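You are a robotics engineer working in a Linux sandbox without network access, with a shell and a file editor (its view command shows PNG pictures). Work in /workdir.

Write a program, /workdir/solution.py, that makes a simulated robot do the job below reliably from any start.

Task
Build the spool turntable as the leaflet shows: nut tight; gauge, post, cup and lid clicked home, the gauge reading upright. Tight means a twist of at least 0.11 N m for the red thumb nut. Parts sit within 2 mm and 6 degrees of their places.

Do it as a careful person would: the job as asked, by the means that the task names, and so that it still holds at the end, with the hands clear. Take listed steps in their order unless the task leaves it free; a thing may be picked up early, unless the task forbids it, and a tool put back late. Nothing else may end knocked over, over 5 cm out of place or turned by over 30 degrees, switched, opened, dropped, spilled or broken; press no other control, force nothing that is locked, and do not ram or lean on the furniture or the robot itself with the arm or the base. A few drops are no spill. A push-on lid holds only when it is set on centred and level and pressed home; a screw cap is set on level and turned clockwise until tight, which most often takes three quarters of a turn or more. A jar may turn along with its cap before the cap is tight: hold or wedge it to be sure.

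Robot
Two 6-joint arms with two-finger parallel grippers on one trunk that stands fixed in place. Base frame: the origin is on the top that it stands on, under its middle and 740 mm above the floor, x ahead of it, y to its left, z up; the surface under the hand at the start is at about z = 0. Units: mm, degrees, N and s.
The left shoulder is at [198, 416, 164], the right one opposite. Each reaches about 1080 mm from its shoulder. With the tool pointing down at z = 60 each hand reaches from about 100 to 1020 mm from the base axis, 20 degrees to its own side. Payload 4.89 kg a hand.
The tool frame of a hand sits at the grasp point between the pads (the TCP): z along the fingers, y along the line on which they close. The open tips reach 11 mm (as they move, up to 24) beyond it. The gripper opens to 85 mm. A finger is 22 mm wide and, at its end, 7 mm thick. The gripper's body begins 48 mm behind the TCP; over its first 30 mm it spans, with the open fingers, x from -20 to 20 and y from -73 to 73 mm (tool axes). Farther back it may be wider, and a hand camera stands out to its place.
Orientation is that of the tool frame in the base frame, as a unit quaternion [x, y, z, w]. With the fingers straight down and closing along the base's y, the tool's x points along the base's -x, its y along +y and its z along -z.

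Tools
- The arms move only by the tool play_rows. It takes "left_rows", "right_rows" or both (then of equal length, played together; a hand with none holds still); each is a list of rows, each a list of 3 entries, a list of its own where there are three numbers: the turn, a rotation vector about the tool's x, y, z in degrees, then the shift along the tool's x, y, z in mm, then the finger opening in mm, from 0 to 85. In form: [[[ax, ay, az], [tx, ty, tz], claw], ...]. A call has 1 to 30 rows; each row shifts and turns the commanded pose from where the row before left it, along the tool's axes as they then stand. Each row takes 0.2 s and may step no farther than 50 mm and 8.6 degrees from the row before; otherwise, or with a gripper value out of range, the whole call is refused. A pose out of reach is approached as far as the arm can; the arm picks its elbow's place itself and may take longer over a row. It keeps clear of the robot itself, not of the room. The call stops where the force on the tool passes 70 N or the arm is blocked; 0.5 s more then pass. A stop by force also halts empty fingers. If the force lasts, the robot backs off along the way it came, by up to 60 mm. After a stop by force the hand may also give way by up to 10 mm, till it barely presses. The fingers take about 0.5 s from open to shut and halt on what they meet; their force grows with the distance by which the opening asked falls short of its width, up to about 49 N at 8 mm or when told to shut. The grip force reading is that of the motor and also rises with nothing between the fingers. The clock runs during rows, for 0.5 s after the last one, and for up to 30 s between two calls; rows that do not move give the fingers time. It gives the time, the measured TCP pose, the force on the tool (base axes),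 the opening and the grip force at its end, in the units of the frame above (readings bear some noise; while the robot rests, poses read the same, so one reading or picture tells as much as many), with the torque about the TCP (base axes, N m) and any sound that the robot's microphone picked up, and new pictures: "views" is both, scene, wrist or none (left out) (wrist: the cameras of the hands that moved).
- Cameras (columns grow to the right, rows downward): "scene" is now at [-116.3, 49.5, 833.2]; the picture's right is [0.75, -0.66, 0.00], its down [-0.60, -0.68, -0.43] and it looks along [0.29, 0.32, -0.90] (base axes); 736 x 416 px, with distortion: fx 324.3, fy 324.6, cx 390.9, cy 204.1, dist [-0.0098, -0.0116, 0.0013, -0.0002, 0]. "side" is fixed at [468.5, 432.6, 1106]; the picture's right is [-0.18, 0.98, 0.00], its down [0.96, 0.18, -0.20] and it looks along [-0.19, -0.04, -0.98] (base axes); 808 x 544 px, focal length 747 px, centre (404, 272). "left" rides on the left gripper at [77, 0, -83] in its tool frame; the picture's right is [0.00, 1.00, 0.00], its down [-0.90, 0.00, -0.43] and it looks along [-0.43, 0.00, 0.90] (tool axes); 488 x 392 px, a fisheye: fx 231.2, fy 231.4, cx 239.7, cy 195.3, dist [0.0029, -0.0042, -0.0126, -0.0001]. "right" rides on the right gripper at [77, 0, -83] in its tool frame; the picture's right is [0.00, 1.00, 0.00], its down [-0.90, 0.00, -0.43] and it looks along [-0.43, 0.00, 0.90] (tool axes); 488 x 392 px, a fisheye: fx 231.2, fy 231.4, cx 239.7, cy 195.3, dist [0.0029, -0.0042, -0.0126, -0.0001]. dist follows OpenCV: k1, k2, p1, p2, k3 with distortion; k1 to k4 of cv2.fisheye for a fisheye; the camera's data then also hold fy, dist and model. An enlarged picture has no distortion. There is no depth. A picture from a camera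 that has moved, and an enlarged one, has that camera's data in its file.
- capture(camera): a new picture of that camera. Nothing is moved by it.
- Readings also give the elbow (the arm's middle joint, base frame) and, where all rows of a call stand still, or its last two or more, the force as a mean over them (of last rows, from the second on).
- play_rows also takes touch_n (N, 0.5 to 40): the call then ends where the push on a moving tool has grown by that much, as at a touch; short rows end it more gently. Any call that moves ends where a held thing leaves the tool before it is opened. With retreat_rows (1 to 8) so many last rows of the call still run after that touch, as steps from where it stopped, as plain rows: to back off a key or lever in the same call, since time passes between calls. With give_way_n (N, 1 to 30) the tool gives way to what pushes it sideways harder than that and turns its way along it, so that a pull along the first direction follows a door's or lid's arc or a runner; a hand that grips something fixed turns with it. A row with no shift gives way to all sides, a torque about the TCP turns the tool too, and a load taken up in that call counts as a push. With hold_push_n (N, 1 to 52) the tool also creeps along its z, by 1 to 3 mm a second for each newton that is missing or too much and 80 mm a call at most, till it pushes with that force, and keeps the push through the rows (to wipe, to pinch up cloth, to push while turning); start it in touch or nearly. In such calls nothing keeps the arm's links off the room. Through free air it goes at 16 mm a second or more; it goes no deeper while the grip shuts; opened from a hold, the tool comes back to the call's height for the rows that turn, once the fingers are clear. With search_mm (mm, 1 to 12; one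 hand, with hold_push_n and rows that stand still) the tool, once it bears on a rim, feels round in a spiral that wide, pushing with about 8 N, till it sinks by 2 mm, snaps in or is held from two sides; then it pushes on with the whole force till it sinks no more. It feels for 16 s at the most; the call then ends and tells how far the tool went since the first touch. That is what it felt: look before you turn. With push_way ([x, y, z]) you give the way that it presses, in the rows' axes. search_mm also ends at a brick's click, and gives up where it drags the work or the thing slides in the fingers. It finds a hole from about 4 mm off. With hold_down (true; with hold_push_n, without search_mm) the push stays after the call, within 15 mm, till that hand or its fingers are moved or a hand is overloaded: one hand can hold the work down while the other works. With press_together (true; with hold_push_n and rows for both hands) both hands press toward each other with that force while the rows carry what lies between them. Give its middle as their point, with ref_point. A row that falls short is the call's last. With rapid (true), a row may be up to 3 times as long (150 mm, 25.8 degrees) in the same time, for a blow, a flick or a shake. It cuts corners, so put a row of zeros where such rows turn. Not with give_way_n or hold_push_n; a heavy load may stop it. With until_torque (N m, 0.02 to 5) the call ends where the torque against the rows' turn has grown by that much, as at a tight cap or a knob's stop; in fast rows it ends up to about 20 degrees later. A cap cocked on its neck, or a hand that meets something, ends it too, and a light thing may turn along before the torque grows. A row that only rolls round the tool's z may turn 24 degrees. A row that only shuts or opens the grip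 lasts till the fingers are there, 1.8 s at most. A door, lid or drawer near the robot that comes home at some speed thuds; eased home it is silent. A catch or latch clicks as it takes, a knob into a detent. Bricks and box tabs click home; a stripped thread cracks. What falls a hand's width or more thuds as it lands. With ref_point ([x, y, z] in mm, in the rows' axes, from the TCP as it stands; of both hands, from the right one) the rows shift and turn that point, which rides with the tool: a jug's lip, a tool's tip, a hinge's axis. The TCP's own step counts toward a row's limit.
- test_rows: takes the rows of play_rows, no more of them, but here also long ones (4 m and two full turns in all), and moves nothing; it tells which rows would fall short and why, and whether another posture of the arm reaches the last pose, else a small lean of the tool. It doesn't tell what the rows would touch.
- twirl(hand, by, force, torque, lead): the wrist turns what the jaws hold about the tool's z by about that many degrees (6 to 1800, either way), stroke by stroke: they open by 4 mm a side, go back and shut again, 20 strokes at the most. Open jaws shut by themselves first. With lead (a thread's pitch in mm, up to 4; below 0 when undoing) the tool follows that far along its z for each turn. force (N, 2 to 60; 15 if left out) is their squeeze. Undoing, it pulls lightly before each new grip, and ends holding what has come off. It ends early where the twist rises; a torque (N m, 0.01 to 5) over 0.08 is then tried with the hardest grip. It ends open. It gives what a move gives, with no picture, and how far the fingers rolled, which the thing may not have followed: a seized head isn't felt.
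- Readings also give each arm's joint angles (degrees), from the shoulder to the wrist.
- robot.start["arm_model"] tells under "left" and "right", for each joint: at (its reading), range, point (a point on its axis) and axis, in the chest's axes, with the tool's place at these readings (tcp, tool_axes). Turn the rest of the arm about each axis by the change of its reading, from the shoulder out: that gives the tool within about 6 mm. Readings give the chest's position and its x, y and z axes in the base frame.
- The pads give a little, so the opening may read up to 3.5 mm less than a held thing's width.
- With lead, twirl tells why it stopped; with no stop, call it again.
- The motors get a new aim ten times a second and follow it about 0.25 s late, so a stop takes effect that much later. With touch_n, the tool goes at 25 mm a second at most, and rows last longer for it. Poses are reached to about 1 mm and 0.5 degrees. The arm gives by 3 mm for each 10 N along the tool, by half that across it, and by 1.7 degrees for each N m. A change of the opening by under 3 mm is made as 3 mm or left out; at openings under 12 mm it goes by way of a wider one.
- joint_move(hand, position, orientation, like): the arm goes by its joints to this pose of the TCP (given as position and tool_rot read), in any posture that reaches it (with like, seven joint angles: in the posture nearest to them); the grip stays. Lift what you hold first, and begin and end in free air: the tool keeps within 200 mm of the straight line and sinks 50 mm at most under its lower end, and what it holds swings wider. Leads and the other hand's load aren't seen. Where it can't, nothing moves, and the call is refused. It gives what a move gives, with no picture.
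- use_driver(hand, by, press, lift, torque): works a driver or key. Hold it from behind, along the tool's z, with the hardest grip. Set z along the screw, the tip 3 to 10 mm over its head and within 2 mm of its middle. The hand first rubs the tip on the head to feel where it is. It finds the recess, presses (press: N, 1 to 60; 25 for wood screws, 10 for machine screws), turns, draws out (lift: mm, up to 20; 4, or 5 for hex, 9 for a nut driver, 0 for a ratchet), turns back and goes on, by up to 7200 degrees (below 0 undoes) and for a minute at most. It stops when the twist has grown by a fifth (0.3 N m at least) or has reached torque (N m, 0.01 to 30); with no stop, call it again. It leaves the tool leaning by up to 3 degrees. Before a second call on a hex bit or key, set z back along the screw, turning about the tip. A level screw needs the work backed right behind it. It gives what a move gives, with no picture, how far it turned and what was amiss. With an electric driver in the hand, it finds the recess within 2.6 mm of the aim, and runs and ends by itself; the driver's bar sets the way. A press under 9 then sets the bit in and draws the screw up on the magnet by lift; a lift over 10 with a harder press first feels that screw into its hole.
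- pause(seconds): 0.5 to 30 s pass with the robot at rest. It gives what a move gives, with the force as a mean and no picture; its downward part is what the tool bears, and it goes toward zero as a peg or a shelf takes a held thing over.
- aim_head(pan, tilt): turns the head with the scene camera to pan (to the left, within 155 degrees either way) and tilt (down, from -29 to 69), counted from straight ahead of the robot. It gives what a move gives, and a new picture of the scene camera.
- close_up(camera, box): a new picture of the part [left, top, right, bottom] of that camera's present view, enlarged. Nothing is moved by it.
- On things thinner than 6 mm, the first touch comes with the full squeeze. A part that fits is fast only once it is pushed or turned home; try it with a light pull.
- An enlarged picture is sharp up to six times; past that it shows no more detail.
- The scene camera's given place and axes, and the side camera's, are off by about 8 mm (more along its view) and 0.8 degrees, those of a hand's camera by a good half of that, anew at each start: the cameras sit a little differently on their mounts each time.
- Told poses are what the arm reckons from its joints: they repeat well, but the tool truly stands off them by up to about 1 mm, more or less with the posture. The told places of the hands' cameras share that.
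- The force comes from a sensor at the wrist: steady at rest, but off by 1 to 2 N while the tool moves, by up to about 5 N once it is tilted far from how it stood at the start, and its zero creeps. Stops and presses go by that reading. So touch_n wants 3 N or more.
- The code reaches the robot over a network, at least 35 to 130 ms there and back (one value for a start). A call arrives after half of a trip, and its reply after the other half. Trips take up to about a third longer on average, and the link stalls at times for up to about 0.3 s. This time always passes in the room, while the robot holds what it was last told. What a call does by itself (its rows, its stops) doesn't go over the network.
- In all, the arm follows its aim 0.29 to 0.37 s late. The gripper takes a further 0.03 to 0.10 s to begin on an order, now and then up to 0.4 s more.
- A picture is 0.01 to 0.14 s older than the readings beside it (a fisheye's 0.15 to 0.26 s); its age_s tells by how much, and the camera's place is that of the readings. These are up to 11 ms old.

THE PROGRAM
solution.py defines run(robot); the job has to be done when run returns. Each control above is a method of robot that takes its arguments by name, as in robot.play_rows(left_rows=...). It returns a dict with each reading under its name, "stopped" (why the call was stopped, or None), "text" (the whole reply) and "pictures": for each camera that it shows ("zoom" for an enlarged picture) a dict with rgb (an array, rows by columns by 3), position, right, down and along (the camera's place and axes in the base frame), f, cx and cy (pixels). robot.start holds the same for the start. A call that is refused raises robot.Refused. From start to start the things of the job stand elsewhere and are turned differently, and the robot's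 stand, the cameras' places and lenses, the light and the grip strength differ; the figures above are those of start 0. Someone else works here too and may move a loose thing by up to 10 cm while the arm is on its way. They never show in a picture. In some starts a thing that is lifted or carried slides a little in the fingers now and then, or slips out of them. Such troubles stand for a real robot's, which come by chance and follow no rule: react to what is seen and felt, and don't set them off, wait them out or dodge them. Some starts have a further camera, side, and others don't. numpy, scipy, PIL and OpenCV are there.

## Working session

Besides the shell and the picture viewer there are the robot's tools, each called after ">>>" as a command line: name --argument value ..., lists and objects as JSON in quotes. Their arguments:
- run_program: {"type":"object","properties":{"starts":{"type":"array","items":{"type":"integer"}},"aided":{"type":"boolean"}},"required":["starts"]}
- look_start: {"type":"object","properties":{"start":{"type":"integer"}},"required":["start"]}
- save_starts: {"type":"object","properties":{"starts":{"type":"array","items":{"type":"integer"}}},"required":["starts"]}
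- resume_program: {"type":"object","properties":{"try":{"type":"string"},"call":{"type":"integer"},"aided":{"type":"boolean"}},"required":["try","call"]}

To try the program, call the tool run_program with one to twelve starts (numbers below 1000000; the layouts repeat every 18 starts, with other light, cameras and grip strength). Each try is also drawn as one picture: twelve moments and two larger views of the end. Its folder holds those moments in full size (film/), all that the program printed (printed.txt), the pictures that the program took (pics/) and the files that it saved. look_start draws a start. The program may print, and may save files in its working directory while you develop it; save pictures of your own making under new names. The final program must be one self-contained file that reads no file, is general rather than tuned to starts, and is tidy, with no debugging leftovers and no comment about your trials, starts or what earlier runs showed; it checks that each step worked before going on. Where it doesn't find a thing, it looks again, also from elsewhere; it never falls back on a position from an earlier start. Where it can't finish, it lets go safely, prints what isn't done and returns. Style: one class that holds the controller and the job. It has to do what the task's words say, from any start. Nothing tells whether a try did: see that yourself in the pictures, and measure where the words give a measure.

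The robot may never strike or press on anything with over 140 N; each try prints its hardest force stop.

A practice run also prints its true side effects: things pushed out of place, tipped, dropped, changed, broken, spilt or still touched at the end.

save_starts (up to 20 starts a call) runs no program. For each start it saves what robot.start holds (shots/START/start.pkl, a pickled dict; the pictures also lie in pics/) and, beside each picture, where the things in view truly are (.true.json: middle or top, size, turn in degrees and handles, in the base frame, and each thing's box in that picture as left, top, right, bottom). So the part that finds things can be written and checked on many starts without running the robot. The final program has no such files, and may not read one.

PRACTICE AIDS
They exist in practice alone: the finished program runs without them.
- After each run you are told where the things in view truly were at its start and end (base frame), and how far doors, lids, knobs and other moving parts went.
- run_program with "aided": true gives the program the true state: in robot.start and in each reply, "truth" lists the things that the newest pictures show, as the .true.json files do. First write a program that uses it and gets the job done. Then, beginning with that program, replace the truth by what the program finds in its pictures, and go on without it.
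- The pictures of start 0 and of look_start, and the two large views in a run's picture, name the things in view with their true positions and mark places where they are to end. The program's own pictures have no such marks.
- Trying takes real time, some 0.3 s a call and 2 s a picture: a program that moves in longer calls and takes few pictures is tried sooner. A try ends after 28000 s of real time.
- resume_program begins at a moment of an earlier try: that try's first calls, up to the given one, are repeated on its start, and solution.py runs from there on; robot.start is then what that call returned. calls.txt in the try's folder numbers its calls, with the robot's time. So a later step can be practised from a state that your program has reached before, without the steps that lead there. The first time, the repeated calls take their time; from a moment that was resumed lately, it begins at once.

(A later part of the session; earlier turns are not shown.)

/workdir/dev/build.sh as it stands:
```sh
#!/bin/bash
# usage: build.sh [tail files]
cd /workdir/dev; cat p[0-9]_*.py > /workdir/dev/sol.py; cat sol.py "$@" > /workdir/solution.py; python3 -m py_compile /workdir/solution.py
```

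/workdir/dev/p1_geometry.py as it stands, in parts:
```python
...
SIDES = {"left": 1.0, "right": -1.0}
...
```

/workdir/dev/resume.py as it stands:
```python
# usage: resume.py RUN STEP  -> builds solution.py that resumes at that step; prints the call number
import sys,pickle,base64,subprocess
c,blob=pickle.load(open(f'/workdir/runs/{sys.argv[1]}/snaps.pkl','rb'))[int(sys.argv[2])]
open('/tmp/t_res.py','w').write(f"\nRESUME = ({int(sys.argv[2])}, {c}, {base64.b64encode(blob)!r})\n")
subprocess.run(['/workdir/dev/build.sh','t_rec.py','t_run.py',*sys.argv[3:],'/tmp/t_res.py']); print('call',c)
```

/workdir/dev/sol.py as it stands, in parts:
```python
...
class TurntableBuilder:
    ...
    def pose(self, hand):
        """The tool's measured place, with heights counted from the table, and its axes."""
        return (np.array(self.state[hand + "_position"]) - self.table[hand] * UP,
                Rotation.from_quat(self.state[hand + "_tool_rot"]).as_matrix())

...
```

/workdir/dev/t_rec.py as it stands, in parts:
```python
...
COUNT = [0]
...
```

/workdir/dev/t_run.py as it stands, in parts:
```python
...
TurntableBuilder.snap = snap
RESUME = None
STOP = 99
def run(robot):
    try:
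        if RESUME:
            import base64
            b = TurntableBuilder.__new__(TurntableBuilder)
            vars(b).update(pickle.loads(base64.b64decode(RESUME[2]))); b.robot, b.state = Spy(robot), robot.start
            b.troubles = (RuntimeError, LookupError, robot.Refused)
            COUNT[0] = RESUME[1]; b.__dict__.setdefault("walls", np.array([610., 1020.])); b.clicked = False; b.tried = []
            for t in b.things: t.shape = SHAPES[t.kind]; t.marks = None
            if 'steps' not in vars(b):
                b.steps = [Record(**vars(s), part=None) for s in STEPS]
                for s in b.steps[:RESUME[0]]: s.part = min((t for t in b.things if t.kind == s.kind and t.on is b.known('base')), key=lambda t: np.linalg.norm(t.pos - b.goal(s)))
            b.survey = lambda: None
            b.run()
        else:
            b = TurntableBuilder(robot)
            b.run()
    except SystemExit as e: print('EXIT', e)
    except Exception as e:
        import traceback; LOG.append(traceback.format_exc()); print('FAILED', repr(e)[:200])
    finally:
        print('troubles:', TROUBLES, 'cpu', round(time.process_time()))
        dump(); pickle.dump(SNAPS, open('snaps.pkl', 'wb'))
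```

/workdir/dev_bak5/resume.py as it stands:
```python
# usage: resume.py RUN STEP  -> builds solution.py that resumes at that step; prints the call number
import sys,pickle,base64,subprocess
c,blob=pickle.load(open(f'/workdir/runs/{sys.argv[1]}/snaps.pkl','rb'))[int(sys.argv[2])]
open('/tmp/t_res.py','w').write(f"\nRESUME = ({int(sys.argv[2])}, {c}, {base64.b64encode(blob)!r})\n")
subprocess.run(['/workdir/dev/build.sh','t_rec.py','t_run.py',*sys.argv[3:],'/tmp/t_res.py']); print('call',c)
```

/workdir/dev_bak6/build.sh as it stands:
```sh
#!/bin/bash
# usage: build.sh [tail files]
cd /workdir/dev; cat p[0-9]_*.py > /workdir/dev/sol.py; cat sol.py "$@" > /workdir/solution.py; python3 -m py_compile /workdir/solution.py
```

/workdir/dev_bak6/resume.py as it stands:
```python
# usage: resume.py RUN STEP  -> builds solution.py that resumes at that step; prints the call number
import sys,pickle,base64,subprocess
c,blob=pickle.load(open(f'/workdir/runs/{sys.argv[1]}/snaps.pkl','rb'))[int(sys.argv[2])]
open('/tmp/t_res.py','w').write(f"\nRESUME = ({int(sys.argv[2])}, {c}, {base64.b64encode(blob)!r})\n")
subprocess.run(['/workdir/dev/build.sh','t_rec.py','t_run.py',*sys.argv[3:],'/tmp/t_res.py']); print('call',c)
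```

```bash
cd /workdir/dev && cat t_drop.py; cat t_nut.py; cat lg.py; ls -t ../runs | head -20; python3 lg.py 045_start145 12 2>&1 | head -60 | cut -c1-260
```

```text
import random
DROPS = None
CHANCE = 0.5
SEED = 0
_glide = TurntableBuilder.glide
def glide(self, hand, path, pace=40.0):
    global DROPS
    if DROPS is None:
        rng = random.Random(int(self.robot.start['pictures']['left']['rgb'].sum()) + SEED)
        DROPS = {n: rng.uniform(0.15, 1.0) for n in range(18) if rng.random() < CHANCE * (0.6 if 5 <= n <= 10 else 1)}
    if self.held and pace == 16 and self.number in DROPS:
        share = DROPS.pop(self.number)
        poses, steps = [self.aim[hand]] + list(path), []
        for (pos, rot), (next_pos, next_rot) in zip(poses, poses[1:]):
            spin = turn_between(rot, next_rot)
            count = int(max(np.linalg.norm(next_pos - pos) / pace, np.linalg.norm(spin) / 8)) + 1
            steps += [(pos + (next_pos - pos) * k / count, rot @ turn(spin * k / count)) for k in range(1, count + 1)]
        k = int(share * (len(steps) - 1)); steps = (steps + [steps[-1]] * 3)[:k + 3]
        if len(steps) > 30:
            self.play(hand, steps[:-30], pace=50); k -= len(steps) - 30; steps = steps[-30:]
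        rows = self.rows(hand, steps)
        for row in rows[k:]: row[2] = float(min(85, self.state[hand + '_width'] + 8))
        self.call('play_rows', **{hand + '_rows': rows}); self.aim[hand] = steps[-1]; self.opening[hand] = rows[-1][2]
        TROUBLES_IN.append(self.number)
        raise RuntimeError(f"the {self.let_go().kind} slipped INJECTED {share:.2f}")
    return _glide(self, hand, path, pace)
TurntableBuilder.glide = glide
TROUBLES_IN = []
_dump = dump
def dump():
    print('dropped at steps', TROUBLES_IN); _dump()

def build(self, first=0):
    step = STEPS[12]; hand = 'right'
    self.pick(step, self.loose('nut'))
    pos, rot = self.take_aim(step)
    def rep(tag):
        self.note(tag, self.pose(hand)[0] - pos, np.array(self.state[hand + "_ft_force"]), np.array(self.state[hand + "_wrist_torque"]), self.state[hand + "_width"], self.state[hand + "_joint angles"][-1])
    def pic():
        self.look(hand, self.goal(step) + 12 * UP, 26)
    hover = pos + (step.hover - step.seat) * UP
    self.travel(hand, hover, rot)
    # wind the wrist back
    self.play(hand, [(hover, rot @ turn([0, 0, -75])), (hover, rot @ turn([0, 0, -150]))], rest=3); rep('wound'); pic()
    rot = self.aim[hand][1]
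    self.play(hand, [(pos + 14 * UP, rot)], pace=4, rest=3); rep('near'); pic()
    self.play(hand, [(pos - UP, rot)], pace=1.5, rest=2, touch_n=4); rep('touch'); pic()
    self.press(hand, 6); rep('press'); pic()
    for k in range(4):
        self.call('play_rows', right_rows=[[[0, 0, 12.5], [0, 0, 0], 0]] * 6, hold_push_n=6, until_torque=0.15)
        self.aim[hand] = self.pose(hand); rep('turned'); pic()
    here, rot = self.aim[hand]
    self.play(hand, [(here + 4 * UP, rot)], pace=1, rest=2, touch_n=4); rep('pull'); pic()
    self.play(hand, [(here, rot)], pace=1, rest=2); rep('back')
    for k in range(8):
        self.call("twirl", hand=hand, by=720, force=30, torque=0.18, lead=1.0)
        self.aim[hand] = self.pose(hand); rep('twirl'); pic()
        if self.state['stopped']: break
TurntableBuilder.build = build
# usage: lg.py RUN [from_step [to_step]] [-a]  : notes (and all calls with -a)
import sys,re,glob
a=[x for x in sys.argv[1:] if not x.startswith('-')]; allc='-a' in sys.argv
lo=int(a[1]) if len(a)>1 else -1; hi=int(a[2]) if len(a)>2 else (lo if len(a)>1 else 99); cur=-1
for l in open(glob.glob(f'/workdir/runs/{a[0]}*')[0]+'/log.txt'):
    m=re.search(r'STEP (\d+)',l)
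    if m: cur=int(m.group(1))
    if not lo<=cur<=hi: continue
    if l.startswith('   NOTE'):
        if ' spot ' in l and '-s' not in sys.argv and cur<0: continue
        print(re.sub(r'\(.*?as far along as the tool got','touch',re.sub(r' +',' ',l[8:].rstrip())))
    elif not l.startswith('#'): print(l.rstrip()[:200])
    elif allc and ' test ' not in l and ('capture' not in l and 'close_up' not in l):
        l=re.sub(r' q\[.*?\]','',l) if '-q' not in sys.argv else l
        l=l.split(' TRUTH')[0]
        l=re.sub(r'(left|right) joints allow.*?\]','',l); l=l.replace('the force on the tool changed by as much as was asked; the commanded pose now lies on the row\'s line, as far along as the tool got','touch')
        print(re.sub(r"[{}']|_rows|play| rows|stop=None",'',l.rstrip())[:420])
047_start145
046_start145
045_start152
045_start145
044_start153
044_start150
044_start152
044_start149
044_start151
044_start154
043_start145
043_start140
043_start144
043_start148
043_start138
043_start137
043_start143
043_start146
043_start139
043_start142
#467 848s STEP 12 nut
#467 848s plan nut (30, 0) 5.38
#471 856s sight nut -0.0 False [ 7.14 -5.33 0. ] -0.0
#471 856s TROUBLE the nut is not where it was
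 at mount_next:1973 > pick:1722 LookupError
#478 868s base 0.63 [ 0.12 -0.74 0.01] [271.12 413.34 0. ] -101.91
#483 878s outlook right -40
#483 878s stranger [-11.56 159.85 6.5 ] 0.68
#489 887s made out nut 0.0 [ 84.65 139.81 26.07] [ 0.23 -0.92 0.31] [(0.0, 120), (0.0, 110), (0.0, 90), (0.0, 80), (0.0, 70)]
#588 928s made out nut 0.92 [-14.36 162.28 0.81] [ 0.04 -0.06 1. ] [(0.92, 10), (0.92, 0), (0.91, 0), (0.9, 180), (0.89, 180)]
#588 928s plan nut (330, 0) 6.15
#592 944s base 0.64 [-0.23 0.08 -0.02] [271.29 413.51 0. ] -101.94
#594 944s placed 0.73 True [-0.64 1.08 0.16] 0.0
#594 944s plan nut (330, 0) 6.15
#602 944s TROUBLE no clear way for the right hand
 at mount_next:1973 > pick:1720 > hover_over:1714 > travel:867 LookupError
#605 952s base 0.64 [ 0.03 -0.01 0. ] [271.26 413.49 0. ] -101.93
#609 961s outlook right -40
#609 961s stranger [-13.87 161.62 6.5 ] 0.67
#615 969s made out nut 0.93 [-13.94 161.59 1.14] [ 0.01 -0.01 1. ] [(0.93, 0), (0.92, 0), (0.88, 180), (0.87, 180), (0.86, 180)]
#615 969s plan nut (225, 0) 6.44
#620 986s base 0.64 [0.09 0.02 0.01] [271.17 413.47 0. ] -101.94
#622 986s placed 0.74 True [-0.96 1.33 0.71] 0.0
#622 986s plan nut (225, 0) 6.45
#630 986s TROUBLE no clear way for the right hand
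 at mount_next:1973 > pick:1720 > hover_over:1714 > travel:867 LookupError
#633 994s base 0.65 [-0.04 -0.01 -0. ] [271.21 413.48 0. ] -101.95
#637 1002s outlook right -40
#637 1002s stranger [-13.72 161.62 6.5 ] 0.68
#643 1010s made out nut 0.93 [-14.42 161.82 0.15] [ 0.04 -0.02 1. ] [(0.93, 0), (0.92, 0), (0.91, 0), (0.9, 10), (0.89, 180)]
#643 1010s plan nut (300, 0) 6.48
#647 1025s base 0.65 [-0.11 -0.06 -0.01] [271.34 413.47 0. ] -101.91
#649 1025s placed 0.72 True [-0.82 1.22 0.41] 0.0
#649 1025s plan nut (300, 0) 6.48
#658 1025s TROUBLE no clear way for the right hand
 at mount_next:1973 > pick:1720 > hover_over:1714 > travel:867 LookupError
#661 1033s base 0.65 [ 0.01 -0. 0. ] [271.33 413.46 0. ] -101.92
#665 1042s outlook right -40
#665 1042s stranger [-11.94 161.76 6.5 ] 0.61
#671 1050s made out nut 0.93 [-14.21 161.59 0.5 ] [ 0.03 -0.01 1. ] [(0.93, 0), (0.92, 10), (0.92, 0), (0.89, 180), (0.88, 180)]
#671 1050s plan nut (75, 0) 25.01
#675 1066s base 0.64 [ 0.01 -0.2 0. ] [271.41 413.27 0. ] -101.92
#677 1066s placed 0.73 True [-0.83 1.26 0.47] 0.0
#677 1066s plan nut (75, 0) 25.01
#683 1066s TROUBLE no clear way for the right hand
 at mount_next:1973 > pick:1720 > hover_over:1714 > travel:867 LookupError
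#686 1074s base 0.64 [-0.01 0.02 -0. ] [271.41 413.29 0. ] -101.91
#690 1083s outlook right -40
#690 1083s stranger [-13.83 161.5 6.5 ] 0.66
#697 1092s made out nut 0.92 [-14.21 161.8 0.61] [ 0.02 -0.03 1. ] [(0.92, 10), (0.92, 0), (0.91, 10), (0.91, 0), (0.89, 180)]
#697 1092s plan nut (120, 0) 25.28
#702 1110s base 0.64 [-0.09 0.32 -0.01] [271.36 413.62 0. ] -101.92
#704 1110s placed 0.72 True [-0.73 1.18 0.3 ] 0.0
#704 1110s plan nut (120, 0) 25.28
#711 1110s TROUBLE no clear way for the right hand
 at mount_next:1973 > pick:1720 > hover_over:1714 > travel:867 LookupError
#714 1118s base 0.64 [-0.03 -0.09 -0. ] [271.43 413.55 0. ] -101.89
#718 1127s outlook right -40
#718 1127s stranger [-13.8 161.52 6.5 ] 0.67
#724 1135s made out nut 0.91 [-13.98 162.84 -0.2 ] [ 0. -0.1 1. ] [(0.91, 10), (0.9, 10), (0.9, 0), (0.89, 180), (0.89, 0)]
```

```bash
cd /workdir/dev && python3 - <<'E'
s=open('t_run.py').read()
s=s.replace('b.clicked = False; b.tried = []','b.clicked = False; b.tried = []; b.vain_picks = 0\n            if LATE: b.aim = {h: b.pose(h) for h in SIDES}; COUNT[0] = LATE')
s=s.replace('RESUME = None\n','RESUME = None\nLATE = 0\n')
open('t_run.py','w').write(s)
open('/tmp/t_late.py','w').write('\nLATE = 471\nSTOP = 14\n')
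E
python3 resume.py 045_start145 12 /tmp/t_late.py; sed -n '465,474p' ../runs/045_start145/calls.txt | cut -c1-200
```

```text
call 467
465 847.8 s play_rows
466 847.8 s capture
467 848.0 s close_up
468 848.4 s test_rows
469 855.1 s play_rows
470 856.0 s play_rows
471 856.1 s close_up
472 857.7 s play_rows
473 857.8 s test_rows
474 860.3 s play_rows
```

>>> resume_program --try "045_start145" --call 471 --aided true

```text
start 145: the program ran to its end; ended at 1240 s after 126 calls; force stops 0; side effects: none; picture: runs/048_start145/film.png
truly, at the start (base frame, mm): turntable base middle [258.0, 436.0, 31.0], turned -102.0 degrees; race disc middle [188.0, 628.0, 7.0], turned -89.0 degrees; ball cage middle [173.0, 758.0, 7.0], turned -72.0 degrees; spool platter middle [143.0, 231.0, 10.0], turned -92.0 degrees; sample spool middle [463.0, 147.0, 22.0], turned -107.0 degrees; steel ball middle [282.0, 711.0, 13.0], turned -92.0 degrees; steel ball middle [280.0, 666.0, 13.0], turned -92.0 degrees; steel ball middle [278.0, 620.0, 13.0], turned -92.0 degrees; steel ball middle [328.0, 710.0, 13.0], turned -92.0 degrees; steel ball middle [326.0, 664.0, 13.0], turned -92.0 degrees; steel ball middle [324.0, 618.0, 13.0], turned -92.0 degrees; felt plug middle [357.0, 237.0, 9.0], turned -76.0 degrees; desiccant pod middle [281.0, 774.0, 20.0], turned -85.0 degrees; desiccant pod middle [454.0, 779.0, 20.0], turned -120.0 degrees; red thumb nut middle [73.0, 134.0, 7.0], turned -69.0 degrees; wiper post middle [305.0, 271.0, 24.0], turned -79.0 degrees
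truly, at the end (base frame, mm): turntable base middle [271.0, 414.0, 31.0], turned -102.0 degrees; race disc middle [276.0, 439.0, 19.0], turned -161.0 degrees; ball cage middle [276.0, 439.0, 22.0], turned -162.0 degrees; spool platter middle [276.0, 439.0, 40.0], turned -179.0 degrees; sample spool middle [463.0, 147.0, 22.0], turned -107.0 degrees; steel ball middle [249.0, 463.0, 23.0], turned 162.0 degrees; steel ball middle [311.0, 450.0, 23.0], turned -147.0 degrees; steel ball middle [269.0, 403.0, 23.0], turned -117.0 degrees; steel ball middle [242.0, 427.0, 23.0], turned -128.0 degrees; steel ball middle [284.0, 475.0, 23.0], turned -71.0 degrees; steel ball middle [303.0, 414.0, 23.0], turned -68.0 degrees; felt plug middle [357.0, 237.0, 9.0], turned -76.0 degrees; desiccant pod middle [241.0, 514.0, 32.0], turned -128.0 degrees; desiccant pod middle [338.0, 493.0, 32.0], turned 2.0 degrees; red thumb nut middle [276.0, 438.0, 58.0], turned -138.0 degrees; wiper post middle [296.0, 327.0, 36.0], turned -107.0 degrees
EXIT 
troubles: ['858s the nut is not where it was'] cpu 39
```

```bash
cd /workdir/dev && python3 lg.py 048_start145 | cut -c1-220 | head -80
```

```text
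#471 856s STEP 12 nut
#471 856s plan nut (30, 0) 5.38
#474 858s sight nut 0.03 False [2.86 1.42 0. ] -0.0
#474 858s TROUBLE the nut is not where it was
 at mount_next:1982 > pick:1725 LookupError
#481 871s base 0.65 [-0.26 -0.85 -0.02] [271.51 413.4 0. ] -101.9
#485 879s outlook right -40
#485 879s stranger [-11.54 159.86 6.5 ] 0.69
#491 888s made out nut 0.0 [ 84.95 139.75 27.5 ] [ 0.15 -0.97 0.18] [(0.0, 120), (0.0, 100), (0.0, 90), (0.0, 80), (-0.07, 70)]
#497 908s made out nut 0.88 [-14.18 161.57 0.2 ] [ 0.01 -0.01 1. ] [(0.88, 0), (0.87, 0), (0.82, 10), (0.81, 10), (0.8, 10)]
#497 908s plan nut None inf
#497 908s plan nut None inf
#497 908s take up right 90.0 -10.0 3.23
#503 926s grip nut 22.1 39.4 [ 0.6 -0.5 -0.6] [ 0.46 0.33 -0.58]
#507 936s put down [100.5 162.55 27.58] -10.0 [ 0.8 -0.05 -0.11]
#514 949s base 0.64 [0.27 0.09 0.03] [271.22 413.36 0. ] -101.86
#518 956s outlook right -40
#518 956s stranger [100.21 159.21 6.5 ] 0.73
#518 956s stranger [115.8 161.15 6.5 ] 0.22
#524 966s made out nut 0.86 [101.41 160.2 0.28] [-0.01 -0.01 1. ] [(0.86, 0), (0.84, 0), (0.8, 180), (0.79, 180), (0.78, 180)]
#524 966s plan nut (75, 0) 4.9
#528 982s base 0.64 [-0.09 0.11 -0.01] [271.25 413.5 0. ] -101.89
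#530 982s placed 0.72 True [-0.8 1.08 0.22] 0.0
#530 982s plan nut (75, 0) 4.9
#534 992s sight nut 0.81 True [-0.07 -0.06 0. ] -0.0
#538 998s grip nut 22.1 39.2 [-0.1 -1. -0.5] [-0.19 0.7 0.17]
#539 998s sight nut 0.67 True [-0.26 0.1 0. ] -0.0
#540 998s marks 563 0.74
#544 1011s in hand 0.88 0.88 [-0.55 -0. 0.53] 0.62 22.1
#545 1011s base 0.63 [0.24 0.39 0. ] [271.1 413.92 0. ] -101.97
#546 1011s support 0.66 [-0.23 0.31 0. ] [271.39 414.18 0. ] -101.97
#549 1014s in hand 0.85 0.86 [-0.51 0. 0.54] 0.48 22.1
#552 1019s lowered None -0.1 [ 0.3 0.5 -1.1]
#556 1027s caught stopped in row 5 touch [0. 0. 0.] [-3.1 -2.6 -0.1]
#557 1089s twirl [277. 438.3 81.67] None
#558 1149s twirl [276.5 437.9 79.17] None
#559 1183s twirl [276.2 438.6 78.47] the twist at the wrist rose to the torque asked for
#562 1186s base 0.62 [ 0.83 -0.41 0.01] [271.07 413.31 0. ] -101.77
#563 1186s placed 0.78 True [ 1.16 0.09 -2.09] 0.0
#567 1194s pressed 10 {} 0.1 [-0.3 -4. 10.6] False
#567 1194s pushed [ 0.14 -0.47 -0.2 ] False
#569 1198s STEP 13 post
#569 1198s plan post (60, 0) 4.01
#573 1205s sight post 0.8 True [-0.1 0.13 0. ] -0.0
#577 1212s grip post 16.0 38.5 [ 0.2 -1.3 -0.3] [ 0.5 1.07 -0.23]
#578 1212s sight post 0.59 True [0.03 0.03 0. ] -0.0
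#579 1212s marks 433 0.82
#582 1220s in hand 0.83 0.82 [ 0.14 -0. -0.21] 0.02 16.0
#583 1220s base 0.68 [ 0.23 -0.08 0. ] [270.93 413.11 0. ] -101.69
#584 1220s support 0.56 [ 0.02 0.07 -0. ] [270.87 413.16 0. ] -101.69
#587 1223s in hand 0.84 0.82 [ 0.17 0. -0.18] -0.03 16.0
#590 1229s lowered stopped in row 10 touch 1.3 [ 0.4 -0.2 0.9]
#591 1231s pressed 12 {} 0.2 [-1.2 -3.6 12.6] False
#592 1234s pressed 25 {} 0.8 [-3.2 -8.8 24.1] True
#592 1234s inserted 0.3 True
#596 1240s base 0.68 [-0.14 0.11 -0. ] [270.93 413.33 0. ] -101.76
#597 1240s placed 0.69 True [-0.04 0.15 -1.11] 0.0
#597 1240s STEP 14 cup
```

```bash
cd /workdir/dev && mkdir -p ../dev_bak7 && cp *.py build.sh ../dev_bak7/ && echo "SEED = 7" > /tmp/t_seed.py && ./build.sh t_rec.py t_run.py t_drop.py /tmp/t_seed.py && tail -5 ../solution.py
```

```text
TROUBLES_IN = []
_dump = dump
def dump():
    print('dropped at steps', TROUBLES_IN); _dump()
SEED = 7
```

>>> run_program --starts '[109,112,116,120,123,125]' --aided true

```text
start 109: the program ran to its end; ended at 1731 s after 866 calls; force stops 0; side effects: none; picture: runs/049_start109/film.png
truly, at the start (base frame, mm): turntable base middle [258.0, 436.0, 31.0], turned -102.0 degrees; race disc middle [188.0, 628.0, 7.0], turned -89.0 degrees; ball cage middle [173.0, 758.0, 7.0], turned -72.0 degrees; spool platter middle [143.0, 231.0, 10.0], turned -92.0 degrees; sample spool middle [463.0, 147.0, 22.0], turned -107.0 degrees; steel ball middle [282.0, 711.0, 13.0], turned -92.0 degrees; steel ball middle [280.0, 666.0, 13.0], turned -92.0 degrees; steel ball middle [278.0, 620.0, 13.0], turned -92.0 degrees; steel ball middle [328.0, 710.0, 13.0], turned -92.0 degrees; steel ball middle [326.0, 664.0, 13.0], turned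 -92.0 degrees; steel ball middle [324.0, 618.0, 13.0], turned -92.0 degrees; felt plug middle [357.0, 237.0, 9.0], turned -76.0 degrees; desiccant pod middle [281.0, 774.0, 20.0], turned -85.0 degrees; desiccant pod middle [454.0, 779.0, 20.0], turned -120.0 degrees; red thumb nut middle [73.0, 134.0, 7.0], turned -69.0 degrees; wiper post middle [305.0, 271.0, 24.0], turned -79.0 degrees
truly, at the end (base frame, mm): turntable base middle [272.0, 415.0, 31.0], turned -103.0 degrees; race disc middle [277.0, 439.0, 19.0], turned -162.0 degrees; ball cage middle [277.0, 440.0, 22.0], turned -163.0 degrees; spool platter middle [277.0, 439.0, 40.0], turned -162.0 degrees; sample spool middle [277.0, 439.0, 58.0], turned -151.0 degrees; steel ball middle [251.0, 465.0, 23.0], turned 164.0 degrees; steel ball middle [312.0, 450.0, 23.0], turned -151.0 degrees; steel ball middle [269.0, 404.0, 23.0], turned -117.0 degrees; steel ball middle [243.0, 429.0, 23.0], turned -133.0 degrees; steel ball middle [286.0, 476.0, 23.0], turned 17.0 degrees; steel ball middle [304.0, 414.0, 23.0], turned -17.0 degrees; felt plug middle [295.0, 327.0, 72.0], turned -75.0 degrees; desiccant pod middle [243.0, 515.0, 32.0], turned -132.0 degrees; desiccant pod middle [341.0, 492.0, 32.0], turned -16.0 degrees; red thumb nut middle [277.0, 439.0, 58.0], turned 169.0 degrees; wiper post middle [295.0, 327.0, 36.0], turned -48.0 degrees
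troubles: [] cpu 247
dropped at steps [1, 8, 11, 12, 16]

start 112: the program ran to its end; ended at 2347 s after 1088 calls; force stops 0; side effects: none; picture: runs/049_start112/film.png
truly, at the start (base frame, mm): turntable base middle [210.0, 419.0, 31.0], turned -92.0 degrees; race disc middle [72.0, 627.0, 7.0], turned -119.0 degrees; ball cage middle [122.0, 778.0, 7.0], turned -77.0 degrees; spool platter middle [188.0, 217.0, 10.0], turned -89.0 degrees; sample spool middle [403.0, 112.0, 22.0], turned -128.0 degrees; steel ball middle [300.0, 713.0, 13.0], turned -90.0 degrees; steel ball middle [300.0, 667.0, 13.0], turned -90.0 degrees; steel ball middle [300.0, 621.0, 13.0], turned -90.0 degrees; steel ball middle [346.0, 713.0, 13.0], turned -90.0 degrees; steel ball middle [346.0, 667.0, 13.0], turned -90.0 degrees; steel ball middle [346.0, 621.0, 13.0], turned -90.0 degrees; felt plug middle [294.0, 166.0, 9.0], turned -103.0 degrees; desiccant pod middle [240.0, 707.0, 20.0], turned -63.0 degrees; desiccant pod middle [411.0, 717.0, 20.0], turned -78.0 degrees; red thumb nut middle [9.0, 235.0, 7.0], turned -92.0 degrees; wiper post middle [296.0, 268.0, 24.0], turned -69.0 degrees
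truly, at the end (base frame, mm): turntable base middle [253.0, 402.0, 31.0], turned -99.0 degrees; race disc middle [257.0, 427.0, 19.0], turned 127.0 degrees; ball cage middle [257.0, 428.0, 22.0], turned -159.0 degrees; spool platter middle [257.0, 428.0, 40.0], turned -161.0 degrees; sample spool middle [257.0, 427.0, 58.0], turned -160.0 degrees; steel ball middle [229.0, 450.0, 23.0], turned -177.0 degrees; steel ball middle [291.0, 441.0, 23.0], turned -134.0 degrees; steel ball middle [252.0, 393.0, 23.0], turned 137.0 degrees; steel ball middle [225.0, 414.0, 23.0], turned -146.0 degrees; steel ball middle [263.0, 464.0, 23.0], turned -86.0 degrees; steel ball middle [286.0, 405.0, 23.0], turned 180.0 degrees; felt plug middle [281.0, 317.0, 72.0], turned -97.0 degrees; desiccant pod middle [218.0, 500.0, 32.0], turned -116.0 degrees; desiccant pod middle [316.0, 485.0, 32.0], turned -107.0 degrees; red thumb nut middle [257.0, 427.0, 58.0], turned -154.0 degrees; wiper post middle [282.0, 317.0, 36.0], turned -19.0 degrees
troubles: ['1352s the platter is not where it was'] cpu 366
dropped at steps [1, 2, 3, 11, 13, 16, 17]

start 116: the program ran to its end; ended at 2124 s after 997 calls; force stops 0; side effects: none; picture: runs/049_start116/film.png
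truly, at the start (base frame, mm): turntable base middle [309.0, 429.0, 31.0], turned -110.0 degrees; race disc middle [255.0, 624.0, 7.0], turned -92.0 degrees; ball cage middle [194.0, 764.0, 7.0], turned -97.0 degrees; spool platter middle [285.0, 223.0, 10.0], turned -92.0 degrees; sample spool middle [467.0, 117.0, 22.0], turned -82.0 degrees; steel ball middle [380.0, 720.0, 13.0], turned -94.0 degrees; steel ball middle [376.0, 674.0, 13.0], turned -94.0 degrees; steel ball middle [373.0, 628.0, 13.0], turned -94.0 degrees; steel ball middle [426.0, 717.0, 13.0], turned -94.0 degrees; steel ball middle [422.0, 671.0, 13.0], turned -94.0 degrees; steel ball middle [419.0, 625.0, 13.0], turned -94.0 degrees; felt plug middle [532.0, 230.0, 9.0], turned -63.0 degrees; desiccant pod middle [309.0, 804.0, 20.0], turned -65.0 degrees; desiccant pod middle [397.0, 816.0, 20.0], turned -101.0 degrees; red thumb nut middle [165.0, 238.0, 7.0], turned -63.0 degrees; wiper post middle [456.0, 323.0, 24.0], turned -111.0 degrees
truly, at the end (base frame, mm): turntable base middle [368.0, 405.0, 31.0], turned -116.0 degrees; race disc middle [379.0, 427.0, 19.0], turned -146.0 degrees; ball cage middle [380.0, 427.0, 22.0], turned -179.0 degrees; spool platter middle [285.0, 223.0, 10.0], turned -92.0 degrees; sample spool middle [467.0, 117.0, 22.0], turned -82.0 degrees; steel ball middle [380.0, 720.0, 13.0], turned -94.0 degrees; steel ball middle [376.0, 674.0, 13.0], turned -94.0 degrees; steel ball middle [373.0, 628.0, 13.0], turned -94.0 degrees; steel ball middle [426.0, 717.0, 13.0], turned -94.0 degrees; steel ball middle [422.0, 671.0, 13.0], turned -94.0 degrees; steel ball middle [419.0, 625.0, 13.0], turned -94.0 degrees; felt plug middle [532.0, 230.0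, 9.0], turned -63.0 degrees; desiccant pod middle [363.0, 509.0, 32.0], turned -67.0 degrees; desiccant pod middle [453.0, 465.0, 32.0], turned 151.0 degrees; red thumb nut middle [165.0, 238.0, 7.0], turned -63.0 degrees; wiper post middle [456.0, 323.0, 24.0], turned -111.0 degrees
EXIT step too long
troubles: ['372s the pod has slid in the fingers', '860s the cage slipped out of the fingers', '998s the cage is not to be seen', '1162s the cage is not to be seen', '1328s the cage is not to be seen', '1491s the cage is not to be seen', '1651s the cage is not to be seen', '1812s the cage is not to be seen', '1970s the cage is not to be seen'] cpu 229
dropped at steps [0, 2]

start 120: the program ran to its end; ended at 2124 s after 1067 calls; force stops 0; side effects: none; picture: runs/049_start120/film.png
truly, at the start (base frame, mm): turntable base middle [249.0, 432.0, 31.0], turned -69.0 degrees; race disc middle [156.0, 640.0, 7.0], turned -72.0 degrees; ball cage middle [146.0, 778.0, 7.0], turned -101.0 degrees; spool platter middle [97.0, 222.0, 10.0], turned -86.0 degrees; sample spool middle [367.0, 107.0, 22.0], turned -79.0 degrees; steel ball middle [272.0, 717.0, 13.0], turned -90.0 degrees; steel ball middle [271.0, 671.0, 13.0], turned -90.0 degrees; steel ball middle [271.0, 625.0, 13.0], turned -90.0 degrees; steel ball middle [318.0, 717.0, 13.0], turned -90.0 degrees; steel ball middle [317.0, 671.0, 13.0], turned -90.0 degrees; steel ball middle [317.0, 625.0, 13.0], turned -90.0 degrees; felt plug middle [265.0, 197.0, 9.0], turned -112.0 degrees; desiccant pod middle [258.0, 818.0, 20.0], turned -85.0 degrees; desiccant pod middle [386.0, 763.0, 20.0], turned -67.0 degrees; red thumb nut middle [86.0, 120.0, 7.0], turned -102.0 degrees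; wiper post middle [234.0, 272.0, 24.0], turned -85.0 degrees
truly, at the end (base frame, mm): turntable base middle [279.0, 411.0, 31.0], turned -70.0 degrees; race disc middle [270.0, 434.0, 19.0], turned -142.0 degrees; ball cage middle [270.0, 435.0, 22.0], turned 110.0 degrees; spool platter middle [270.0, 434.0, 40.0], turned 169.0 degrees; sample spool middle [270.0, 434.0, 58.0], turned -167.0 degrees; steel ball middle [234.0, 441.0, 23.0], turned -166.0 degrees; steel ball middle [295.0, 463.0, 23.0], turned -119.0 degrees; steel ball middle [282.0, 400.0, 23.0], turned 151.0 degrees; steel ball middle [247.0, 406.0, 23.0], turned -132.0 degrees; steel ball middle [258.0, 468.0, 23.0], turned -74.0 degrees; steel ball middle [306.0, 428.0, 23.0], turned -150.0 degrees; felt plug middle [345.0, 349.0, 72.0], turned -162.0 degrees; desiccant pod middle [295.0, 514.0, 32.0], turned -132.0 degrees; desiccant pod middle [201.0, 480.0, 32.0], turned -165.0 degrees; red thumb nut middle [270.0, 434.0, 58.0], turned 149.0 degrees; wiper post middle [345.0, 350.0, 36.0], turned -80.0 degrees
troubles: ['262s the left hand fell short', '851s the left hand was stopped: stopped in row 8 (left hand): the arm was b'] cpu 351
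dropped at steps [0, 1, 4, 11, 14, 15, 16, 17]

start 123: the program ran to its end; ended at 2498 s after 1217 calls; force stops 0; side effects: none; picture: runs/049_start123/film.png
truly, at the start (base frame, mm): turntable base middle [295.0, 429.0, 31.0], turned -103.0 degrees; race disc middle [218.0, 659.0, 7.0], turned -98.0 degrees; ball cage middle [245.0, 808.0, 7.0], turned -53.0 degrees; spool platter middle [287.0, 227.0, 10.0], turned -83.0 degrees; sample spool middle [430.0, 108.0, 22.0], turned -107.0 degrees; steel ball middle [381.0, 702.0, 13.0], turned -79.0 degrees; steel ball middle [390.0, 656.0, 13.0], turned -79.0 degrees; steel ball middle [399.0, 611.0, 13.0], turned -79.0 degrees; steel ball middle [426.0, 710.0, 13.0], turned -79.0 degrees; steel ball middle [435.0, 665.0, 13.0], turned -79.0 degrees; steel ball middle [444.0, 620.0, 13.0], turned -79.0 degrees; felt plug middle [424.0, 200.0, 9.0], turned -80.0 degrees; desiccant pod middle [390.0, 802.0, 20.0], turned -78.0 degrees; desiccant pod middle [456.0, 817.0, 20.0], turned -73.0 degrees; red thumb nut middle [161.0, 268.0, 7.0], turned -55.0 degrees; wiper post middle [434.0, 370.0, 24.0], turned -116.0 degrees
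truly, at the end (base frame, mm): turntable base middle [294.0, 415.0, 31.0], turned -103.0 degrees; race disc middle [300.0, 439.0, 19.0], turned -134.0 degrees; ball cage middle [300.0, 439.0, 22.0], turned -103.0 degrees; spool platter middle [300.0, 439.0, 40.0], turned -170.0 degrees; sample spool middle [301.0, 438.0, 58.0], turned -167.0 degrees; steel ball middle [274.0, 463.0, 23.0], turned -169.0 degrees; steel ball middle [334.0, 450.0, 23.0], turned 26.0 degrees; steel ball middle [291.0, 403.0, 23.0], turned -65.0 degrees; steel ball middle [264.0, 428.0, 23.0], turned -92.0 degrees; steel ball middle [308.0, 475.0, 23.0], turned -171.0 degrees; steel ball middle [327.0, 414.0, 23.0], turned 70.0 degrees; felt plug middle [317.0, 327.0, 72.0], turned -63.0 degrees; desiccant pod middle [266.0, 515.0, 32.0], turned -47.0 degrees; desiccant pod middle [364.0, 492.0, 32.0], turned -27.0 degrees; red thumb nut middle [300.0, 439.0, 58.0], turned -168.0 degrees; wiper post middle [317.0, 327.0, 36.0], turned 84.0 degrees
troubles: ['1873s the fingers did not close on the post', '2360s the spool has slid in the fingers'] cpu 344
dropped at steps [0, 1, 2, 3, 6, 7, 8, 10, 13, 14]

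start 125: the program ran to its end; ended at 2059 s after 1020 calls; force stops 0; side effects: none; picture: runs/049_start125/film.png
truly, at the start (base frame, mm): turntable base middle [311.0, 438.0, 31.0], turned -102.0 degrees; race disc middle [275.0, 630.0, 7.0], turned -90.0 degrees; ball cage middle [139.0, 654.0, 7.0], turned -72.0 degrees; spool platter middle [291.0, 222.0, 10.0], turned -85.0 degrees; sample spool middle [520.0, 126.0, 22.0], turned -93.0 degrees; steel ball middle [372.0, 716.0, 13.0], turned -86.0 degrees; steel ball middle [375.0, 670.0, 13.0], turned -86.0 degrees; steel ball middle [378.0, 624.0, 13.0], turned -86.0 degrees; steel ball middle [417.0, 719.0, 13.0], turned -86.0 degrees; steel ball middle [421.0, 673.0, 13.0], turned -86.0 degrees; steel ball middle [424.0, 627.0, 13.0], turned -86.0 degrees; felt plug middle [466.0, 257.0, 9.0], turned -108.0 degrees; desiccant pod middle [273.0, 727.0, 20.0], turned -119.0 degrees; desiccant pod middle [326.0, 839.0, 20.0], turned -118.0 degrees; red thumb nut middle [229.0, 131.0, 7.0], turned -62.0 degrees; wiper post middle [432.0, 365.0, 24.0], turned -75.0 degrees
truly, at the end (base frame, mm): turntable base middle [303.0, 415.0, 31.0], turned -101.0 degrees; race disc middle [308.0, 439.0, 19.0], turned -130.0 degrees; ball cage middle [308.0, 439.0, 22.0], turned -163.0 degrees; spool platter middle [308.0, 439.0, 40.0], turned -170.0 degrees; sample spool middle [308.0, 439.0, 58.0], turned -154.0 degrees; steel ball middle [281.0, 462.0, 23.0], turned -174.0 degrees; steel ball middle [342.0, 449.0, 23.0], turned -113.0 degrees; steel ball middle [300.0, 402.0, 23.0], turned -3.0 degrees; steel ball middle [273.0, 427.0, 23.0], turned -133.0 degrees; steel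 ball middle [316.0, 474.0, 23.0], turned 124.0 degrees; steel ball middle [335.0, 413.0, 23.0], turned 4.0 degrees; felt plug middle [328.0, 328.0, 72.0], turned -90.0 degrees; desiccant pod middle [272.0, 514.0, 32.0], turned 175.0 degrees; desiccant pod middle [370.0, 494.0, 32.0], turned -75.0 degrees; red thumb nut middle [308.0, 439.0, 58.0], turned -98.0 degrees; wiper post middle [328.0, 328.0, 36.0], turned -72.0 degrees
troubles: [] cpu 332
dropped at steps [0, 1, 2, 4, 5, 12, 17]
```

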